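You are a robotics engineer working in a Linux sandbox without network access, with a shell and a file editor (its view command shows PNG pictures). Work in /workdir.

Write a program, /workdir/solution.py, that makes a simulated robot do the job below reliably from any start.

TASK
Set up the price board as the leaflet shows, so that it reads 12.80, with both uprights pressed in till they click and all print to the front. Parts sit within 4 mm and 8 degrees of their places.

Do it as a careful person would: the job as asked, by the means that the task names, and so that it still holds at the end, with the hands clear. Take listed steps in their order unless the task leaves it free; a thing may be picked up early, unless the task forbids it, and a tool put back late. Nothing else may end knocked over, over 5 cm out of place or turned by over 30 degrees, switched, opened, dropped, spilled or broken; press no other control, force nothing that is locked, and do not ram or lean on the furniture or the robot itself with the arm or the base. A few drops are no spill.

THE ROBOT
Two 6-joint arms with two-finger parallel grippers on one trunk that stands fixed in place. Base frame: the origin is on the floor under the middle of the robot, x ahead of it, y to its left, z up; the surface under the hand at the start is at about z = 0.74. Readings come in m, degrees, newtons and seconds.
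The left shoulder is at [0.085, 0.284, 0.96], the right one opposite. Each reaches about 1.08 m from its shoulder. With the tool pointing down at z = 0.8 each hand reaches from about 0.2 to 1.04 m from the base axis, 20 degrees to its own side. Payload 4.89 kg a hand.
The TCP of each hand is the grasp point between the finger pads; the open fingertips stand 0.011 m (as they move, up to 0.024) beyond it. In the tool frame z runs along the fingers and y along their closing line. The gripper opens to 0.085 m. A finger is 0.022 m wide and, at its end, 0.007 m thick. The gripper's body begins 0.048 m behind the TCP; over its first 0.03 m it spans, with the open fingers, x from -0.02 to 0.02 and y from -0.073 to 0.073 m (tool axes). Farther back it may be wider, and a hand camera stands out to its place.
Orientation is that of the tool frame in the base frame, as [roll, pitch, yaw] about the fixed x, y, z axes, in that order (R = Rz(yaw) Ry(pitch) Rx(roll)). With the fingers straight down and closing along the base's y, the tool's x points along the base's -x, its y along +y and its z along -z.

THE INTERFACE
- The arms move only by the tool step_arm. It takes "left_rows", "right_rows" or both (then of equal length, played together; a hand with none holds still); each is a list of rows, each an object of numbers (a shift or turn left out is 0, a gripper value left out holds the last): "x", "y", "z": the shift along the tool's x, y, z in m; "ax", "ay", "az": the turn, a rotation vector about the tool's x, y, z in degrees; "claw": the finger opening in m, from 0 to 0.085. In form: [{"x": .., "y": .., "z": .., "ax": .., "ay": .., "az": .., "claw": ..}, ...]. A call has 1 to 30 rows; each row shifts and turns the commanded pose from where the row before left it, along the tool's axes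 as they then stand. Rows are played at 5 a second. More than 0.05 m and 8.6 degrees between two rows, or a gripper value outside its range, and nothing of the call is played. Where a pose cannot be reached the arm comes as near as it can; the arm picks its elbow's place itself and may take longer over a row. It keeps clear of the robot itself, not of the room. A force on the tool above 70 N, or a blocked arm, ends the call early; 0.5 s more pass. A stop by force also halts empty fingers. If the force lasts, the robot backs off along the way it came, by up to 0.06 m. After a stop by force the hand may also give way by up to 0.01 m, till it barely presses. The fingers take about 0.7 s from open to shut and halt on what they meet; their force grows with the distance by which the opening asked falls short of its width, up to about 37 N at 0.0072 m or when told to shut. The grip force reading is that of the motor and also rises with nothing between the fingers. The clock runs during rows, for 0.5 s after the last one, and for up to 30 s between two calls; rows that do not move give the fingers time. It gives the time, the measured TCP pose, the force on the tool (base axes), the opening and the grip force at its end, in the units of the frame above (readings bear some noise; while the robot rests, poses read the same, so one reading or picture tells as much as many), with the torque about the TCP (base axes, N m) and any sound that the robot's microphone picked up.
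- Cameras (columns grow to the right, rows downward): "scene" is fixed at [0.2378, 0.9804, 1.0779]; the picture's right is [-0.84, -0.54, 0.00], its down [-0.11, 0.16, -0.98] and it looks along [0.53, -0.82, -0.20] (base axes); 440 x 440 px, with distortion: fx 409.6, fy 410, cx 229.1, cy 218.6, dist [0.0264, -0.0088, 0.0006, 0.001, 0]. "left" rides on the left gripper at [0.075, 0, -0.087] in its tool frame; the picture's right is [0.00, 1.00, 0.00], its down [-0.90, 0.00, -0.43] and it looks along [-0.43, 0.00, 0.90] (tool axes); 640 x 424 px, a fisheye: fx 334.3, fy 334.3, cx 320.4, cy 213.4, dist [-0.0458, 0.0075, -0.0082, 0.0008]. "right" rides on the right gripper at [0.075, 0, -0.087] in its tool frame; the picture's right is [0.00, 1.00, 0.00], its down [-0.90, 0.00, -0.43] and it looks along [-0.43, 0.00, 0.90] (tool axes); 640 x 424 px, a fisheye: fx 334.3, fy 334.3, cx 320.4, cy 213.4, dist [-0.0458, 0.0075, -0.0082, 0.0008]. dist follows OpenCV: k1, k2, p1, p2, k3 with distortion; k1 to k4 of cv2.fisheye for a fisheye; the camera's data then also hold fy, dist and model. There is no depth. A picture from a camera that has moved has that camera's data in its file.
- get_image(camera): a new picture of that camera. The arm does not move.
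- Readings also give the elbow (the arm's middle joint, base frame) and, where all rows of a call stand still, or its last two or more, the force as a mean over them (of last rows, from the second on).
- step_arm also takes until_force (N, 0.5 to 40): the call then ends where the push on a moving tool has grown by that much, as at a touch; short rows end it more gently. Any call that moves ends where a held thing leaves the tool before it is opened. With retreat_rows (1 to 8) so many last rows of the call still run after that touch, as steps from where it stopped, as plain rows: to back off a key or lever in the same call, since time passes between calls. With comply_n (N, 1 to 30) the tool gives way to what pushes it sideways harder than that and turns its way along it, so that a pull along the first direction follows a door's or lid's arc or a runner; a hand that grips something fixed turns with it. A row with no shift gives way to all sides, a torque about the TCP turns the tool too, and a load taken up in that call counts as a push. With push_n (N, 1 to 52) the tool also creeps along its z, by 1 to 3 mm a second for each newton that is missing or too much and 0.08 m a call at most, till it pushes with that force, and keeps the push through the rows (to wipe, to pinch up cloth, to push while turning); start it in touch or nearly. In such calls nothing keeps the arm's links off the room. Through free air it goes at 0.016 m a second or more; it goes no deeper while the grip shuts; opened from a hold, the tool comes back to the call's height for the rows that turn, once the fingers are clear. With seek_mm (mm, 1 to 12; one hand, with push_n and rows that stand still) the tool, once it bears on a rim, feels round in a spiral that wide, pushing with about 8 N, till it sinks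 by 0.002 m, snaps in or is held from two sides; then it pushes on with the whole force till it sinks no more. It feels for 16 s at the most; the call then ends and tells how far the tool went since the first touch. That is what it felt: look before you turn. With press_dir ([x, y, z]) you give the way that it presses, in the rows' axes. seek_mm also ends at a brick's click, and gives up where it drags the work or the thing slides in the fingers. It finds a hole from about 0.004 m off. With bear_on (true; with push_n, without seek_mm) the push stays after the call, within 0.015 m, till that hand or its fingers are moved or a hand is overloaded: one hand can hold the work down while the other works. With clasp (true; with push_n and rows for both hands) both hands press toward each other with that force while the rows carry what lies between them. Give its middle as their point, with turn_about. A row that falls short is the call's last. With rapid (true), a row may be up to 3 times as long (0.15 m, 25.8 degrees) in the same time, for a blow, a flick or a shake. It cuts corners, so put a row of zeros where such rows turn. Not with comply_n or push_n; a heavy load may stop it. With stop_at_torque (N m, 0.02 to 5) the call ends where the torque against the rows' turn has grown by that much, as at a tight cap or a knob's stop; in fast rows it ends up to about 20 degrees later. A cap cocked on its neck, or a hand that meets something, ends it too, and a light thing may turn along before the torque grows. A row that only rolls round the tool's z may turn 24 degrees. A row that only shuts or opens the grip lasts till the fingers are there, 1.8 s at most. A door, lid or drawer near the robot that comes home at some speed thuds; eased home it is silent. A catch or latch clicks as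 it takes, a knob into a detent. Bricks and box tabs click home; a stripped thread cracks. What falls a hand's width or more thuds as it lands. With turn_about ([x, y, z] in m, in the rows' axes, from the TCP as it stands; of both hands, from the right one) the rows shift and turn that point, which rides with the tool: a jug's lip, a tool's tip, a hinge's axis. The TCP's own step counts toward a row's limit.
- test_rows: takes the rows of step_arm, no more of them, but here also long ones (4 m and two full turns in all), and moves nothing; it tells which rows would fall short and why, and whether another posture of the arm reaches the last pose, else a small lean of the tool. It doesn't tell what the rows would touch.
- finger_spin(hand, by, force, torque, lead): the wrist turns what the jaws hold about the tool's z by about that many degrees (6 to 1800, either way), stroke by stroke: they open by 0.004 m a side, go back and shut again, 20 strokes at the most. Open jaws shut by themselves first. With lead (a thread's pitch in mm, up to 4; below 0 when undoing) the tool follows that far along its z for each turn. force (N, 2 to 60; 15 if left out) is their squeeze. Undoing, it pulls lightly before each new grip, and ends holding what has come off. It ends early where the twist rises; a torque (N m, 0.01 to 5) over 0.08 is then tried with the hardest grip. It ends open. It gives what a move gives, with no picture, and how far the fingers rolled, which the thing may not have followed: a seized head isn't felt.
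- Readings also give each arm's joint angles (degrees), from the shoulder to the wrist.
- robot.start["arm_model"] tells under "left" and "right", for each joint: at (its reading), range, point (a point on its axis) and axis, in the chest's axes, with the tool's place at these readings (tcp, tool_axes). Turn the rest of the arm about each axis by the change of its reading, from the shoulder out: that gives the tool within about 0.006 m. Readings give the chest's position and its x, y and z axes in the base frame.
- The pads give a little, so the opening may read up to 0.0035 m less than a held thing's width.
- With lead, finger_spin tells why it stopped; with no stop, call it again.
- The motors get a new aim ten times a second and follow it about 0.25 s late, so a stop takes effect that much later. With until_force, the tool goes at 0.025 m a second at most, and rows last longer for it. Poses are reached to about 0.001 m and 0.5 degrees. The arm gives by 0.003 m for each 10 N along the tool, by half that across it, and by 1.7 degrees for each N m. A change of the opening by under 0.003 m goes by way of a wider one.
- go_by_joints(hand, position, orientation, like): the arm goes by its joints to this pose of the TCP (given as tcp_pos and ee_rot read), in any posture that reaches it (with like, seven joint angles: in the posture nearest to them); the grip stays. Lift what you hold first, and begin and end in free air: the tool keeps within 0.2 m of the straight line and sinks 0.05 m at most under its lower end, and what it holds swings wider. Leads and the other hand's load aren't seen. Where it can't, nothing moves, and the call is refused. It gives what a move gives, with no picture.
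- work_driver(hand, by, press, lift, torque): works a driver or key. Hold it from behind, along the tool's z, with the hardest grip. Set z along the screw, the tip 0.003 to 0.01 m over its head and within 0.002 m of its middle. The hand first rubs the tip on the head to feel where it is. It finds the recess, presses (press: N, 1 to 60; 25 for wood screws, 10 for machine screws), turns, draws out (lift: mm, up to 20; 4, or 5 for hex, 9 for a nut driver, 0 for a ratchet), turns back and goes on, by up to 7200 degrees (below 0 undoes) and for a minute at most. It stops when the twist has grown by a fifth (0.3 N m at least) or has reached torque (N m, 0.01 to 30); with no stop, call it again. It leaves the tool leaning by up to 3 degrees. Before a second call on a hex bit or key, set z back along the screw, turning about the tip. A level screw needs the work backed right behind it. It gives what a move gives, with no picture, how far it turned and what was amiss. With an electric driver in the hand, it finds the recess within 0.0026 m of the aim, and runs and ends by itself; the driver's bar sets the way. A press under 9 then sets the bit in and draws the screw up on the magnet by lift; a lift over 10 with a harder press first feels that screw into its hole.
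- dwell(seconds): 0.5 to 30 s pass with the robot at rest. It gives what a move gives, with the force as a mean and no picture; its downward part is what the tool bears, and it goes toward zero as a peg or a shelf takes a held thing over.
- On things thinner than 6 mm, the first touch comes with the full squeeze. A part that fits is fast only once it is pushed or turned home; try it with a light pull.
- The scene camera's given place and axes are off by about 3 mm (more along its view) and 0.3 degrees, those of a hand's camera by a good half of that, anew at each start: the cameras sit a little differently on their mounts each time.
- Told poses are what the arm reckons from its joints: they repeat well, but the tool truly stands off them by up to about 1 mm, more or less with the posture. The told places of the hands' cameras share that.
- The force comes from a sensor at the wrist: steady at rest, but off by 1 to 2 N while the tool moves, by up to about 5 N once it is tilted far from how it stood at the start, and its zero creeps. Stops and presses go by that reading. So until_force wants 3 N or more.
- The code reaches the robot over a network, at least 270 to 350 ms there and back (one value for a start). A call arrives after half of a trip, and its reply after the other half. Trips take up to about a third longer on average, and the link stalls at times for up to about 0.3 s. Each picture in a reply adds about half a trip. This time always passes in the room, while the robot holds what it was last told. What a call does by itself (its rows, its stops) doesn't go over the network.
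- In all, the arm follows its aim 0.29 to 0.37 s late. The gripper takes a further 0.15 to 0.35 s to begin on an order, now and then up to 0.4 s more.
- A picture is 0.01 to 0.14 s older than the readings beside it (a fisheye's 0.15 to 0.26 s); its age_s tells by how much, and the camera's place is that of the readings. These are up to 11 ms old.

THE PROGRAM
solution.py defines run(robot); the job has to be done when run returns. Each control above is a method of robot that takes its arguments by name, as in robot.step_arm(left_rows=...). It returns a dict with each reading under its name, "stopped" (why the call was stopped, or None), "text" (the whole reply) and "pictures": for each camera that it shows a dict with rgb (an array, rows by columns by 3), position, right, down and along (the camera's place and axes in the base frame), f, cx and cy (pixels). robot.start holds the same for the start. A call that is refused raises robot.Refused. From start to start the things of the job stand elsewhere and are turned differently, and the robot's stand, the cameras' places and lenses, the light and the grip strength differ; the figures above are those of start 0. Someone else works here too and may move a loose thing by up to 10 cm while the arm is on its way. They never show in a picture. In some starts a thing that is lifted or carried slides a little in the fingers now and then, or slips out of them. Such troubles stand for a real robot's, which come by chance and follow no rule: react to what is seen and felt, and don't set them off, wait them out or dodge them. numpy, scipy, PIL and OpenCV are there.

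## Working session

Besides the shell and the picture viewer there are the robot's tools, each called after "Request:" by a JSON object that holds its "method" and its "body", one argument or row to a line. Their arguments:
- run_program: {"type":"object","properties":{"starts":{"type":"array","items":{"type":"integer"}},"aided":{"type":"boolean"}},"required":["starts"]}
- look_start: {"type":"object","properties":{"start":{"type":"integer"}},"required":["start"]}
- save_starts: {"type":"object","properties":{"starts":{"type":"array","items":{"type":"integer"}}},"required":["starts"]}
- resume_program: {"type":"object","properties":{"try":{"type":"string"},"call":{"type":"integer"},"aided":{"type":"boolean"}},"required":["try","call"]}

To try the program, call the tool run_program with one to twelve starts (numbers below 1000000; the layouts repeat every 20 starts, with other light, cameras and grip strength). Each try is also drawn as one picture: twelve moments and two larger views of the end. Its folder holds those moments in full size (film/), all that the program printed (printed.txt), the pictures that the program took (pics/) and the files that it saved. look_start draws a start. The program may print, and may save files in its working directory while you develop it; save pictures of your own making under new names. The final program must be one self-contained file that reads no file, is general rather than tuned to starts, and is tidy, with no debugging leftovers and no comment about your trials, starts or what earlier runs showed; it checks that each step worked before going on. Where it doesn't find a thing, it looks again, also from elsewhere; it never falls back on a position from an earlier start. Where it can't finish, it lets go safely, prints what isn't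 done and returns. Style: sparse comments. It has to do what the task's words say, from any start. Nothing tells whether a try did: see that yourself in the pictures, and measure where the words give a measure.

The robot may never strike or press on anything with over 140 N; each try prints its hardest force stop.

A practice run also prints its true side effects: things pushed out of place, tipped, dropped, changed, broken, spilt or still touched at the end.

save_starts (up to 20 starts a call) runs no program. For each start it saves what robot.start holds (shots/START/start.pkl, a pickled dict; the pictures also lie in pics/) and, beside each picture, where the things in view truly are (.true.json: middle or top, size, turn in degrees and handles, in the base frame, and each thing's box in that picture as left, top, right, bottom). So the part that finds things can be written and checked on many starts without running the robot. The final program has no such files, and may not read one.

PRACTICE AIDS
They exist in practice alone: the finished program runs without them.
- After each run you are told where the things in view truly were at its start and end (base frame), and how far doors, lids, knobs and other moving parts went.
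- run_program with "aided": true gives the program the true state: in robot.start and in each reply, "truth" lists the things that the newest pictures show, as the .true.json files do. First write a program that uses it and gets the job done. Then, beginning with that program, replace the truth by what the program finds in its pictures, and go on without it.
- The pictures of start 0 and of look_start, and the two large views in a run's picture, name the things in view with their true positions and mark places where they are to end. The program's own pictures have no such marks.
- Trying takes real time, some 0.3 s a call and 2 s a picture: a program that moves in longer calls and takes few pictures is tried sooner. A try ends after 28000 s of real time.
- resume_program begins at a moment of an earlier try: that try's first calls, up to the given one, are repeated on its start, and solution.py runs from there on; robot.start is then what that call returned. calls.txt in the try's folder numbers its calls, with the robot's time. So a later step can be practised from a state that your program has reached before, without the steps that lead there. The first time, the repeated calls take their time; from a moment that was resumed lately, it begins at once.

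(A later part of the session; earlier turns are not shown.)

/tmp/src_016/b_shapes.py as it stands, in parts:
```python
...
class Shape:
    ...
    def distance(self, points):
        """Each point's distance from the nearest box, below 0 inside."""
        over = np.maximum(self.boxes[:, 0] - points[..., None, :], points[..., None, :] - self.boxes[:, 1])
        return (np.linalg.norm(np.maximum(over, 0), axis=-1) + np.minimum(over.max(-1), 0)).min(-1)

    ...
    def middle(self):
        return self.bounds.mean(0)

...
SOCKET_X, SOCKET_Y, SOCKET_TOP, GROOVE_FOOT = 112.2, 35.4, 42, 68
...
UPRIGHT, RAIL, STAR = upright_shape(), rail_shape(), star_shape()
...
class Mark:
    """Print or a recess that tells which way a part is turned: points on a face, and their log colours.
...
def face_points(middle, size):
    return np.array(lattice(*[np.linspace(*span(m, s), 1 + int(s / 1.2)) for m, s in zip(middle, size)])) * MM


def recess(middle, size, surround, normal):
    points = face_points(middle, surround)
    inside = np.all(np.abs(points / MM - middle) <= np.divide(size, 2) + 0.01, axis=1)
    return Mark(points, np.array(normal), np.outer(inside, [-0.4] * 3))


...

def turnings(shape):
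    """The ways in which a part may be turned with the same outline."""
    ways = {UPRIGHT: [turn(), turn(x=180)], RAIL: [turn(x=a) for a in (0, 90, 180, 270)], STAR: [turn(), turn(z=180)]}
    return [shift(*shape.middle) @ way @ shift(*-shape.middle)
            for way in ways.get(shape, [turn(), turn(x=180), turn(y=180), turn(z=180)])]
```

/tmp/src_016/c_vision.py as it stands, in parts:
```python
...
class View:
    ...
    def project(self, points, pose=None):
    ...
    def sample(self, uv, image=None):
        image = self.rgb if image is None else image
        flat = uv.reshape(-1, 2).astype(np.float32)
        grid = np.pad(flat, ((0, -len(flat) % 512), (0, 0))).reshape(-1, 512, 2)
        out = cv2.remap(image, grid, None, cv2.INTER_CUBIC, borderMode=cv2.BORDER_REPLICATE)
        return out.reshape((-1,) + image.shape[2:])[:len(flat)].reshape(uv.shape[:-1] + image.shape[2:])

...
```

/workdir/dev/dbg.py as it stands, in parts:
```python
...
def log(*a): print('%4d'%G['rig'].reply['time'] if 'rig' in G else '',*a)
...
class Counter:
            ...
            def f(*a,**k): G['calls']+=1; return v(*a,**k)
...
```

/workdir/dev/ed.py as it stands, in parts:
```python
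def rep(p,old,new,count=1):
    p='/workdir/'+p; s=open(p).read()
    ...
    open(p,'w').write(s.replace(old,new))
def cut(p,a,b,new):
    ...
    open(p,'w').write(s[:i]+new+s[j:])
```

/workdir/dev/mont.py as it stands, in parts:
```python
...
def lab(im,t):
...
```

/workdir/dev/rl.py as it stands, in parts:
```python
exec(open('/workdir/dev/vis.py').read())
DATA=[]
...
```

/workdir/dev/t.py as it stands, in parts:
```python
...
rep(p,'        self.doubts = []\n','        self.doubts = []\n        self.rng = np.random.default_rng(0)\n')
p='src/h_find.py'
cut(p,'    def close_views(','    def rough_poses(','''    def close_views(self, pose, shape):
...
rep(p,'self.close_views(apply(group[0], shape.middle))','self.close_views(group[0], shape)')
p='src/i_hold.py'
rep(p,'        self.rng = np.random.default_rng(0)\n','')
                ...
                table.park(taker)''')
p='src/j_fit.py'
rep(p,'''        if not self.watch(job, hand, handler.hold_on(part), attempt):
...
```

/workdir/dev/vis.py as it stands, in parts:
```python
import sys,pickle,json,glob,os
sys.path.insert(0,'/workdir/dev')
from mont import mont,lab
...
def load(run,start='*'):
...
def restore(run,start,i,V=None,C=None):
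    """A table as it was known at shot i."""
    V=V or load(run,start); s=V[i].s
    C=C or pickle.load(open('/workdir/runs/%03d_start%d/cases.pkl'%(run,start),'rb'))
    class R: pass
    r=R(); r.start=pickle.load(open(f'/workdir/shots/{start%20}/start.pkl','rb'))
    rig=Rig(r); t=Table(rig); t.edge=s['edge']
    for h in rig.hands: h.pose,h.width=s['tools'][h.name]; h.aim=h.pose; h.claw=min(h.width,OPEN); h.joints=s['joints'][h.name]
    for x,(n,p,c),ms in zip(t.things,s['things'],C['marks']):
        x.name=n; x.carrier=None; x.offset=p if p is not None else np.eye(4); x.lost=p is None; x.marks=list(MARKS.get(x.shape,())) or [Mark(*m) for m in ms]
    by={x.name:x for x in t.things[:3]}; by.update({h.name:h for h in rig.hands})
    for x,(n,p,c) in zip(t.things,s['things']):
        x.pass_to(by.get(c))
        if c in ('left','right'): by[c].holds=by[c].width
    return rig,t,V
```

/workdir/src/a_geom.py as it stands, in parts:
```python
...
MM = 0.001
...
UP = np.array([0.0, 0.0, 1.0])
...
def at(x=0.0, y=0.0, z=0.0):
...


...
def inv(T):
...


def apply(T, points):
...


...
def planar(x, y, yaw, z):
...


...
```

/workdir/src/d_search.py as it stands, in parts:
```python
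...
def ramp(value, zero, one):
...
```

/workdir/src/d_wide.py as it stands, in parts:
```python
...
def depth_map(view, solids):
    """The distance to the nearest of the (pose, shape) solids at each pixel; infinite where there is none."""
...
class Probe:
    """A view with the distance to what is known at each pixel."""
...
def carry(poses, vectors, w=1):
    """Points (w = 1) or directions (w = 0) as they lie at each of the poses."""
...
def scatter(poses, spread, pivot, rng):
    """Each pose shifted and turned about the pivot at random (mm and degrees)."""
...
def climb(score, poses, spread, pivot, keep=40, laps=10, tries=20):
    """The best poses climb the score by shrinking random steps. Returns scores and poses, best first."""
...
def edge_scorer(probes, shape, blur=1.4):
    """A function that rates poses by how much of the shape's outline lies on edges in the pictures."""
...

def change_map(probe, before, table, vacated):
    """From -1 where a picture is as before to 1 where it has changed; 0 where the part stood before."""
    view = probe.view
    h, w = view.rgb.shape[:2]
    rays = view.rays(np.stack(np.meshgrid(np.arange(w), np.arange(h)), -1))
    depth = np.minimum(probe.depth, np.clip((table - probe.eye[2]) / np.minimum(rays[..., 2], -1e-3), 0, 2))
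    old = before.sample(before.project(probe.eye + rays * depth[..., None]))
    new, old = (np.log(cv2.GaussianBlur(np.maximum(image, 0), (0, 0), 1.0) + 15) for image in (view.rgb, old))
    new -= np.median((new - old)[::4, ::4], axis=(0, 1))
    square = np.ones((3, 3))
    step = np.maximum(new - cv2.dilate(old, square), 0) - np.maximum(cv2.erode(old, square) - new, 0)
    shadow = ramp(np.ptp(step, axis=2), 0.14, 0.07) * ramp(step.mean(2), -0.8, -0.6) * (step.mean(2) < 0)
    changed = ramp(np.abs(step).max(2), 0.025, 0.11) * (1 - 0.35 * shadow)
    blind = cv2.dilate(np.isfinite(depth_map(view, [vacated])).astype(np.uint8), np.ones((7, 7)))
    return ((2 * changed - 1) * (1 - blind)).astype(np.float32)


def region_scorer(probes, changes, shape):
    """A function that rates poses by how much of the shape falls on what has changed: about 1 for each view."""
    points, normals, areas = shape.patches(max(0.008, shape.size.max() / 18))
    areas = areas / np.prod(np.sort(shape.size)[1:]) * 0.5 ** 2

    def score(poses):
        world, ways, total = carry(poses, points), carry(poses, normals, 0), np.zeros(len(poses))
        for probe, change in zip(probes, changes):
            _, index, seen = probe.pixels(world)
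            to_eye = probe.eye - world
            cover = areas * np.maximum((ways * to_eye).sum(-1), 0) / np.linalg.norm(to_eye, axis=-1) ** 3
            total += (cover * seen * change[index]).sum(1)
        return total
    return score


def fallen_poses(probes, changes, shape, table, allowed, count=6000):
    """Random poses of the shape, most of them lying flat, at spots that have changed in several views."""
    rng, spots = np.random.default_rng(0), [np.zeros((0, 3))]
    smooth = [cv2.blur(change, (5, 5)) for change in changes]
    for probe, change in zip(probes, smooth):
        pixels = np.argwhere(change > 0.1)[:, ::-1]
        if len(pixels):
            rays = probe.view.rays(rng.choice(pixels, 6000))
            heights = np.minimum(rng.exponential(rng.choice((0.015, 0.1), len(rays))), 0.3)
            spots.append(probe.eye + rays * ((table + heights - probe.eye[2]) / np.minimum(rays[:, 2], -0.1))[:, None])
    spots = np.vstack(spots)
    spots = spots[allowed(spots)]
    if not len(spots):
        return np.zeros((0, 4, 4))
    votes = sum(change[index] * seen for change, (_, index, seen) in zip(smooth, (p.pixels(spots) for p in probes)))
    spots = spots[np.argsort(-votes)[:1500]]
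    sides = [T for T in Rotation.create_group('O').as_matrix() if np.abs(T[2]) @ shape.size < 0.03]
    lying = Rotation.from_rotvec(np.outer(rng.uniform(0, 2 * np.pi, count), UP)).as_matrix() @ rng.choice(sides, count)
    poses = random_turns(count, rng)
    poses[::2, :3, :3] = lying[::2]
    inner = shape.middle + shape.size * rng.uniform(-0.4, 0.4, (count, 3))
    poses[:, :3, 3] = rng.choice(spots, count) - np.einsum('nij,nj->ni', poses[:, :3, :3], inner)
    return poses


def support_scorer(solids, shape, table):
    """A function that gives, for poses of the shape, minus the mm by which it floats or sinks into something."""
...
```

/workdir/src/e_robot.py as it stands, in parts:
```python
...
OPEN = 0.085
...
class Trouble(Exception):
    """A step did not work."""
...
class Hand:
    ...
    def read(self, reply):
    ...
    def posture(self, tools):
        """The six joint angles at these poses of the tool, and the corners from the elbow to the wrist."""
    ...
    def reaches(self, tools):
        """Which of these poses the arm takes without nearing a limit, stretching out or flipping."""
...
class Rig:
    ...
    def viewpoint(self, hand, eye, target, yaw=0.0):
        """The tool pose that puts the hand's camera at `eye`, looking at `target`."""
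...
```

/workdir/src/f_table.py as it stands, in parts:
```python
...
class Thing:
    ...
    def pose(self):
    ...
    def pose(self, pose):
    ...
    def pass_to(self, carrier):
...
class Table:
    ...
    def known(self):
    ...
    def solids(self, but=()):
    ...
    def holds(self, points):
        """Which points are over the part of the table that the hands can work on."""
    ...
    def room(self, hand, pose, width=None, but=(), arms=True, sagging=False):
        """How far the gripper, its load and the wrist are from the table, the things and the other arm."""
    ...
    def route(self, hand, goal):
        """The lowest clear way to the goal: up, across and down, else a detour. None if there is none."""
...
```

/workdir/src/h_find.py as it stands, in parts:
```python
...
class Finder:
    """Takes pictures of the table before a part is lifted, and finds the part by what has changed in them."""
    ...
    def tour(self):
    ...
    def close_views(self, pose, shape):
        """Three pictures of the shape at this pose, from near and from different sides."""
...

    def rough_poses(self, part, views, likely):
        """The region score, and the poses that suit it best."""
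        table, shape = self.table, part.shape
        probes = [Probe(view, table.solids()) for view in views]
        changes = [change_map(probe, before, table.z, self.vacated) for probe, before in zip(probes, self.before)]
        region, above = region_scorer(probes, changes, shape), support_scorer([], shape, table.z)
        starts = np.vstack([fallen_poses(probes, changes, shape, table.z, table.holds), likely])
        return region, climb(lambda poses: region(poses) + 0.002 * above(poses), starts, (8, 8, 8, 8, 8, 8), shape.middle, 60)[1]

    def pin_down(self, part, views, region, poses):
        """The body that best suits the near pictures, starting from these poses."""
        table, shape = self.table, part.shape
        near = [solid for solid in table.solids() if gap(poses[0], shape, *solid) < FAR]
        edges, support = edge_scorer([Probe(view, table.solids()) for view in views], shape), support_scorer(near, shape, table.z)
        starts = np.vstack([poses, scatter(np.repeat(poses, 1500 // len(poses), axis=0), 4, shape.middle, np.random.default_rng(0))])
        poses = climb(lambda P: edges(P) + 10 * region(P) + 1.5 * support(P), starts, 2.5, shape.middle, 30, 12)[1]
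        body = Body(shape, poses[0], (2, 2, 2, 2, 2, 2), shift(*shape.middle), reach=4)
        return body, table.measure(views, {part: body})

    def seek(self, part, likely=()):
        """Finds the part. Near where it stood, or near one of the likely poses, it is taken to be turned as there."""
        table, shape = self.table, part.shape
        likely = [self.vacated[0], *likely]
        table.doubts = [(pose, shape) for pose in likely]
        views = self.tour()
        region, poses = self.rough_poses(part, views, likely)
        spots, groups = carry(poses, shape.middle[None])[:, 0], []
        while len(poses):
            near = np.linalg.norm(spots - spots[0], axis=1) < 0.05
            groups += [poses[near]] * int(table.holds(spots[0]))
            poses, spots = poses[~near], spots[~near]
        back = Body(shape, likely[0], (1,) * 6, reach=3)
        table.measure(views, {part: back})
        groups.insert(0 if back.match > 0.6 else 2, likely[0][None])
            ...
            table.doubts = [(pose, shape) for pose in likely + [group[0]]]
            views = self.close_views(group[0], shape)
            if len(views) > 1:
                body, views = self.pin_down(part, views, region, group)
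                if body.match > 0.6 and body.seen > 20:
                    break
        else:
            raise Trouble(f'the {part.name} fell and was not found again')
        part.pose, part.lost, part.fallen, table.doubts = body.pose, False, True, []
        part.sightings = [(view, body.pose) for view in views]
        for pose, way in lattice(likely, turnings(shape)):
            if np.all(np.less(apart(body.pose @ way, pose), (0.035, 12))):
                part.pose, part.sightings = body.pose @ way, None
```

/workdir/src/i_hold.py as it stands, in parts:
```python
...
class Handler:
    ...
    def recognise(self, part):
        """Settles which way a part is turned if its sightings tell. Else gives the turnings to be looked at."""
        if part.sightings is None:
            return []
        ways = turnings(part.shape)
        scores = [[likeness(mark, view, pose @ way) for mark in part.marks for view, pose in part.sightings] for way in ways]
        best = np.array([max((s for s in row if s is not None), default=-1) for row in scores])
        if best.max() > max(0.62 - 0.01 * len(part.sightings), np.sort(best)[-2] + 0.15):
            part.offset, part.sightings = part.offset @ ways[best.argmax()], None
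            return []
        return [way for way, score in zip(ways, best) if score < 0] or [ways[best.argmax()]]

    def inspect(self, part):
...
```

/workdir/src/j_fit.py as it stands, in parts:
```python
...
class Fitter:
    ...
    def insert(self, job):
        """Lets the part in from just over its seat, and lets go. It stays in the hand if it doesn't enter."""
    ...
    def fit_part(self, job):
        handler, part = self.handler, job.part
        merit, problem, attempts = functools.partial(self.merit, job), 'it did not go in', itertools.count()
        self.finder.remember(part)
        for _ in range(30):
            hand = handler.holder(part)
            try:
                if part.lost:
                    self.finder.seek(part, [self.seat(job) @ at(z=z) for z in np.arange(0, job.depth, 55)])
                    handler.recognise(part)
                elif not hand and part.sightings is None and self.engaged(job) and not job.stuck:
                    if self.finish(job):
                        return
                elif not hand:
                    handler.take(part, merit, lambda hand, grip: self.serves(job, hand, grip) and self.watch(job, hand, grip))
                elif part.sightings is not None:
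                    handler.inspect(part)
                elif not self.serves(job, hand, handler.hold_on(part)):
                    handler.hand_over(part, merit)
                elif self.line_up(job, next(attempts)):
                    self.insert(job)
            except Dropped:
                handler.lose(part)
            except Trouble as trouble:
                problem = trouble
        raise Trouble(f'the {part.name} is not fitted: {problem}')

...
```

```bash
cd /workdir && cp -r src /tmp/src_018 && cat > /tmp/e1.py <<'EOF'
import sys; sys.path.insert(0,'/workdir/dev')
from ed import *
cut('src/b_shapes.py','def recess(','def turnings','''def recess(middle, size, patch_middle, patch_size, normal):
    """A dark hollow, looked for in a patch that lies well inside the face."""
    points = face_points(patch_middle, patch_size)
    inside = np.all(np.abs(points / MM - middle) <= np.divide(size, 2) + 0.01, axis=1)
    return Mark(points, normal, np.outer(inside, [-0.3] * 3))


MARKS = {UPRIGHT: [Mark(face_points((10 * k, 0, 162), (0, 8.5, 48)), np.array((k, 0, 0))) for k in (-1, 1)],
         RAIL: [recess((0, 0, 22), (28.6, 6.5, 0), (0, 0, 22), (42, 14, 0), UP)]
         + [recess((SOCKET_X * k, 0, 0), (22, 16, 0), (104 * k, 0, 0), (30, 10, 0), -UP) for k in (-1, 1)]}


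''')
rep('src/i_hold.py','''        return [way for way, score in zip(ways, best) if score < 0] or [ways[best.argmax()]]
''','''        known = np.array([sum(s is not None for s in row) for row in scores]) - 5 * np.maximum(best, 0)
        return [way for way, share in zip(ways, known) if share < known.min() + 0.5 or share == 0]
''')
cut('src/d_wide.py','def change_map(','def region_scorer','''def covered(view, pose, shape):
    """1 at the pixels on and next to the shape at this pose, else 0."""
    return cv2.dilate(np.isfinite(depth_map(view, [(pose, shape)])).astype(np.float32), np.ones((7, 7)))


def change_map(probe, before, table, vacated):
    """From -1 where a picture is as before to 1 where it has changed; 0 where the part or its shadow was before."""
    view, (pose, shape) = probe.view, vacated
    h, w = view.rgb.shape[:2]
    rays = view.rays(np.stack(np.meshgrid(np.arange(w), np.arange(h)), -1))
    depth = np.minimum(probe.depth, np.clip((table - probe.eye[2]) / np.minimum(rays[..., 2], -1e-3), 0, 2))
    spots = probe.eye + rays * depth[..., None]
    old = before.sample(before.project(spots))
    new, old = (np.log(cv2.GaussianBlur(np.maximum(image, 0), (0, 0), 1.0) + 15) for image in (view.rgb, old))
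    new -= np.median((new - old)[::4, ::4], axis=(0, 1))
    square = np.ones((3, 3))
    step = np.maximum(new - cv2.dilate(old, square), 0) - np.maximum(cv2.erode(old, square) - new, 0)
    light, grey = step.mean(2), ramp(np.ptp(step, axis=2), 0.14, 0.07)
    shadow = grey * ramp(light, -0.8, -0.6) * (light < 0)
    lifted = ramp(np.ptp(step, axis=2) - 0.4 * light, 0.1, 0.04) * (light > 0) * (shape.distance(apply(inv(pose), spots)) < 0.07)
    changed = ramp(np.abs(step).max(2), 0.025, 0.11) * (1 - 0.35 * shadow - 0.5 * lifted)
    return ((2 * changed - 1) * (1 - covered(view, pose, shape))).astype(np.float32)


''')
rep('src/d_wide.py','''def fallen_poses(probes, changes, shape, table, allowed, count=6000):''','''def fallen_poses(probes, changes, shape, table, allowed, rng, count=6000):''')
rep('src/d_wide.py','''    rng, spots = np.random.default_rng(0), [np.zeros((0, 3))]
''','''    spots = [np.zeros((0, 3))]
''')
cut('src/h_find.py','    def rough_poses(','    def pin_down','''    def rough_poses(self, part, views, likely):
        """The region score, and groups of poses near which the part may be, the most telling first."""
        table, shape, rng = self.table, part.shape, self.table.rng
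        probes = [Probe(view, table.solids()) for view in views]
        changes = [change_map(probe, before, table.z, self.vacated) for probe, before in zip(probes, self.before)]
        region, above = region_scorer(probes, changes, shape), support_scorer([], shape, table.z)
        groups = [np.array(poses) for poses in (likely[:1], likely[1:]) if poses]
        for _ in range(3):
            rest, starts = region_scorer(probes, changes, shape), fallen_poses(probes, changes, shape, table.z, table.holds, rng)
            if len(starts):
                poses = climb(lambda P: rest(P) + 0.002 * above(P), starts, 8, shape.middle, 60)[1]
                spots = carry(poses, shape.middle[None])[:, 0]
                groups.append(poses[np.linalg.norm(spots - spots[0], axis=1) < 0.05])
                changes = [change - np.maximum(change, 0) * covered(probe.view, poses[0], shape) for probe, change in zip(probes, changes)]
        edges, found = edge_scorer(probes, shape), []
        for group in groups:
            starts = np.vstack([group, scatter(np.repeat(group, 600 // len(group), axis=0), 3, shape.middle, rng)])
            scores, poses = climb(lambda P: edges(P) + 10 * region(P) + 0.3 * above(P).clip(-1, 0), starts, 2.5, shape.middle, 15, 8)
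            if table.holds(apply(poses[0], shape.middle)):
                found.append((scores[0], np.vstack([poses, group])))
        return region, [group for _, group in sorted(found, key=lambda item: -item[0])]

''')
cut('src/h_find.py','        views = self.tour()\n        region, poses','        part.pose, part.lost, part.fallen','''        region, groups = self.rough_poses(part, self.tour(), likely)
        results = []
        for group in groups:
            table.doubts = [(pose, shape) for pose in likely + [group[0]]]
            views = self.close_views(group[0], shape)
            if len(views) > 1:
                results.append(self.pin_down(part, views, region, group))
                if results[-1][0].match > 0.75 and results[-1][0].seen > 30:
                    break
        body, views = max(results, key=lambda result: result[0].match * min(result[0].seen, 30), default=(None, None))
        if not body or body.match < 0.6 or body.seen < 20:
            raise Trouble(f'the {part.name} fell and was not found again')
''')
rep('src/j_fit.py','for z in np.arange(0, job.depth, 55)]','for z in np.arange(0, job.depth, 15)]')
EOF
python3 /tmp/e1.py; cat > dev/sk.py <<'EOF'
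exec(open('/workdir/dev/vis.py').read())
import time
todo=[]
for d in sorted(glob.glob('/workdir/runs/0*/cases.pkl')):
    run,start=map(int,d.split('/')[-2].split('_start'))
    if run>=int(os.environ.get('R0',13)): todo.append((run,start))
for run,start in todo[int(sys.argv[1])::2]:
    C=pickle.load(open('/workdir/runs/%03d_start%d/cases.pkl'%(run,start),'rb'))
    if not isinstance(C,dict) or not C['cases']: continue
    V=load(run,start)
    for n,c in enumerate(C['cases']):
        if (run,start)==(18,24): c['pose']=planar(0.7,0.062,-91,0.928)
        if 'pose' not in c or c['first']+4>len(V) or (run,start)==(18,24) and n==2: continue
        try: rig,t,V=restore(run,start,c['first'],V,C)
        except Exception as e: print(run,start,'skip',repr(e)[:40]); break
        part=t.things[c['index']]; f=Finder(t); f.before=[V[b] for b in c['before']]; f.vacated=(c['vacated'],part.shape)
        L=c['likely']; L=[L[0]@at(z=z) for z in np.arange(0,132 if 'name' in part.name else 58 if 'offer' in part.name else 18,15)] if L else []
        t0=time.process_time(); region,groups=f.rough_poses(part,V[c['first']:c['first']+4],[c['vacated']]+L)
        d=[np.linalg.norm(apply(g[0],part.shape.middle)-apply(c['pose'],part.shape.middle))/MM for g in groups]
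        print(run,start,n,part.name,np.round(d).astype(int),'%.0fs'%(time.process_time()-t0),flush=True)
EOF
export OMP_NUM_THREADS=1 OPENBLAS_NUM_THREADS=1; (timeout 560 python3 dev/sk.py 0 > /tmp/s0.txt 2>&1 & timeout 560 python3 dev/sk.py 1 > /tmp/s1.txt 2>&1; wait); cat /tmp/s0.txt /tmp/s1.txt | cut -c1-120
```

```text
13 0 skip KeyError('marks')
16 2 0 unit tile [  1   1 794  41 400] 7s
16 2 1 tile 0 [  4   4  56 687 405] 7s
16 2 2 tile 8 [   1  972  955 1001  359] 7s
16 2 3 tile 8 [  3   2 824  88 265] 7s
16 4 0 unit tile [  4  24 749 361  49] 7s
16 4 1 tile 0 [  7   6  50 748 385] 7s
16 4 2 tile 8 [  4   3 727  79 267] 7s
16 4 3 tile 2 [  2  10  90  75 224] 7s
16 4 4 tile 1 [  7   7  48 756 135] 7s
16 4 5 upright [  3   2 805 832 238] 9s
16 4 6 upright [  4  38 624 293 303] 9s
16 4 7 name panel [  2   2  49  97 273] 14s
17 22 0 name panel [  2 385  61 370] 14s
18 24 0 name panel [  2 394 723 379 232] 14s
18 24 1 name panel [  2 407 386 237] 14s
13 1 skip KeyError('marks')
16 3 0 unit tile [  1 393 743  65] 7s
16 3 1 tile 0 [  3   1 716 676 412] 7s
16 3 2 tile 8 [  1 604 672  76 288] 7s
16 3 3 tile 2 [  4   6  86  74 251] 7s
16 3 4 tile 1 [  4   4 791 675 132] 7s
16 3 5 upright [  2  22 144 157 145] 9s
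16 3 6 upright [  5   2 922  96 481] 9s
17 37 0 top rail [  5   3 744 348 103] 9s
18 31 0 name panel [  7   9 125 334 360] 15s
18 31 1 offer panel [  5 887 500 358] 10s
18 31 2 top rail [  1   4  13 209 324] 9s
```

```bash
cd /workdir && cat > /tmp/t.py <<'EOF'
exec(open('/workdir/dev/vis.py').read())
V=load(18,28); rig,t,V=restore(18,28,len(V)-1,V); h=rig.right; print(V[-1].s['tag'],V[-1].s['t'])
P=h.pose.copy(); P[:3,3]=(.780,.0853,1.1176); h.pose=h.aim=P; h.width=h.claw=0.0
print(h.posture(P)[0],h.limits.T,h.reaches(P))
part=t.name_panel; vac=part.pose; part.pass_to(None); part.lost=True
seat=t.base.pose@at(0,SOCKET_Y,84); t.doubts=[(vac,part.shape)]+[(seat@at(z=z),part.shape) for z in np.arange(0,132,15)]
m=t.middle(); goal=rig.viewpoint(h,m+(0.1,-0.38,0.44),m+(0.1,-0.1,0),90); h.claw=OPEN
print(t.room(h,P),h.reaches(goal),t.room(h,goal)); w=t.route(h,goal); print(w and [T[:3,3] for T in w])
EOF
python3 /tmp/t.py
```

```text
ref name panel 541.0
[ 22.44  64.28  -3.5   66.27  76.01 -66.84] [[-166.  -91.   14.  -62.   15. -171.]
 [ 166.  108.  160.  269.  165.  171.]] False
0.06 True 0.06
[array([0.78, 0.09, 1.12]), array([ 0.85, -0.21,  1.1 ]), array([ 0.85, -0.21,  1.1 ])]
```

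```bash
cd /workdir && wc -l src/*.py dev/*.py && cat mk.sh lg.sh ev.sh && ls runs | tail -20
```

```text
    86 src/a_geom.py
   274 src/b_shapes.py
   195 src/c_vision.py
   103 src/d_search.py
   222 src/d_wide.py
   188 src/e_robot.py
   278 src/f_table.py
   154 src/g_base.py
   104 src/h_find.py
   342 src/i_hold.py
   330 src/j_fit.py
    39 src/k_run.py
   120 dev/dbg.py
    21 dev/drop.py
    12 dev/e1.py
    22 dev/e10.py
    13 dev/e11.py
    33 dev/e2.py
    55 dev/e3.py
    32 dev/e4.py
    15 dev/e5.py
    17 dev/e6.py
     0 dev/e7.py
    14 dev/e8.py
    21 dev/e9.py
     7 dev/ed.py
    19 dev/fake.py
    43 dev/fk.py
    36 dev/geo.py
    45 dev/lib0.py
    19 dev/light.py
    15 dev/lk.py
    28 dev/lk2.py
    15 dev/m1.py
    35 dev/m2.py
    87 dev/mc.py
    12 dev/mont.py
    17 dev/rl.py
    20 dev/sk.py
   227 dev/t.py
   102 dev/vis.py
  3417 total
#!/bin/sh
cd /workdir; cat src/*.py dev/dbg.py dev/$1.py > solution.py
#!/bin/sh
# usage: lg.sh run start from to
grep -v '^ *$' /workdir/runs/$1_start$2/printed.txt | sed 's/stops so far: [0-9]*, the hardest at [0-9]* N *|* *//' | grep -v '!! \[\[' | awk -v a=${3:-0} -v b=${4:-99999} '($1+0>=a && $1+0<=b) || $1+0==0' | sed -E 's/ +/ /g; s/\[ /[/g; s/np.float64//g' | cut -c1-${5:-170}
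#!/bin/sh
# events only
for d in /workdir/runs/$1_start*; do s=${d##*start}; echo "== $s"; /workdir/lg.sh $1 $s | grep -v -E 'heard: snap|bring -5 True|close True|PART|^ ?[0-9]+ base' | awk '!/ sight/ || /MOVED/' | head -${2:-30}; done
016_start2
016_start3
016_start4
016_start5
017_start22
017_start23
017_start25
017_start37
018_start24
018_start28
018_start29
018_start31
023_start109
023_start111
023_start122
023_start149
023_start166
023_start172
023_start29
023_start31
```

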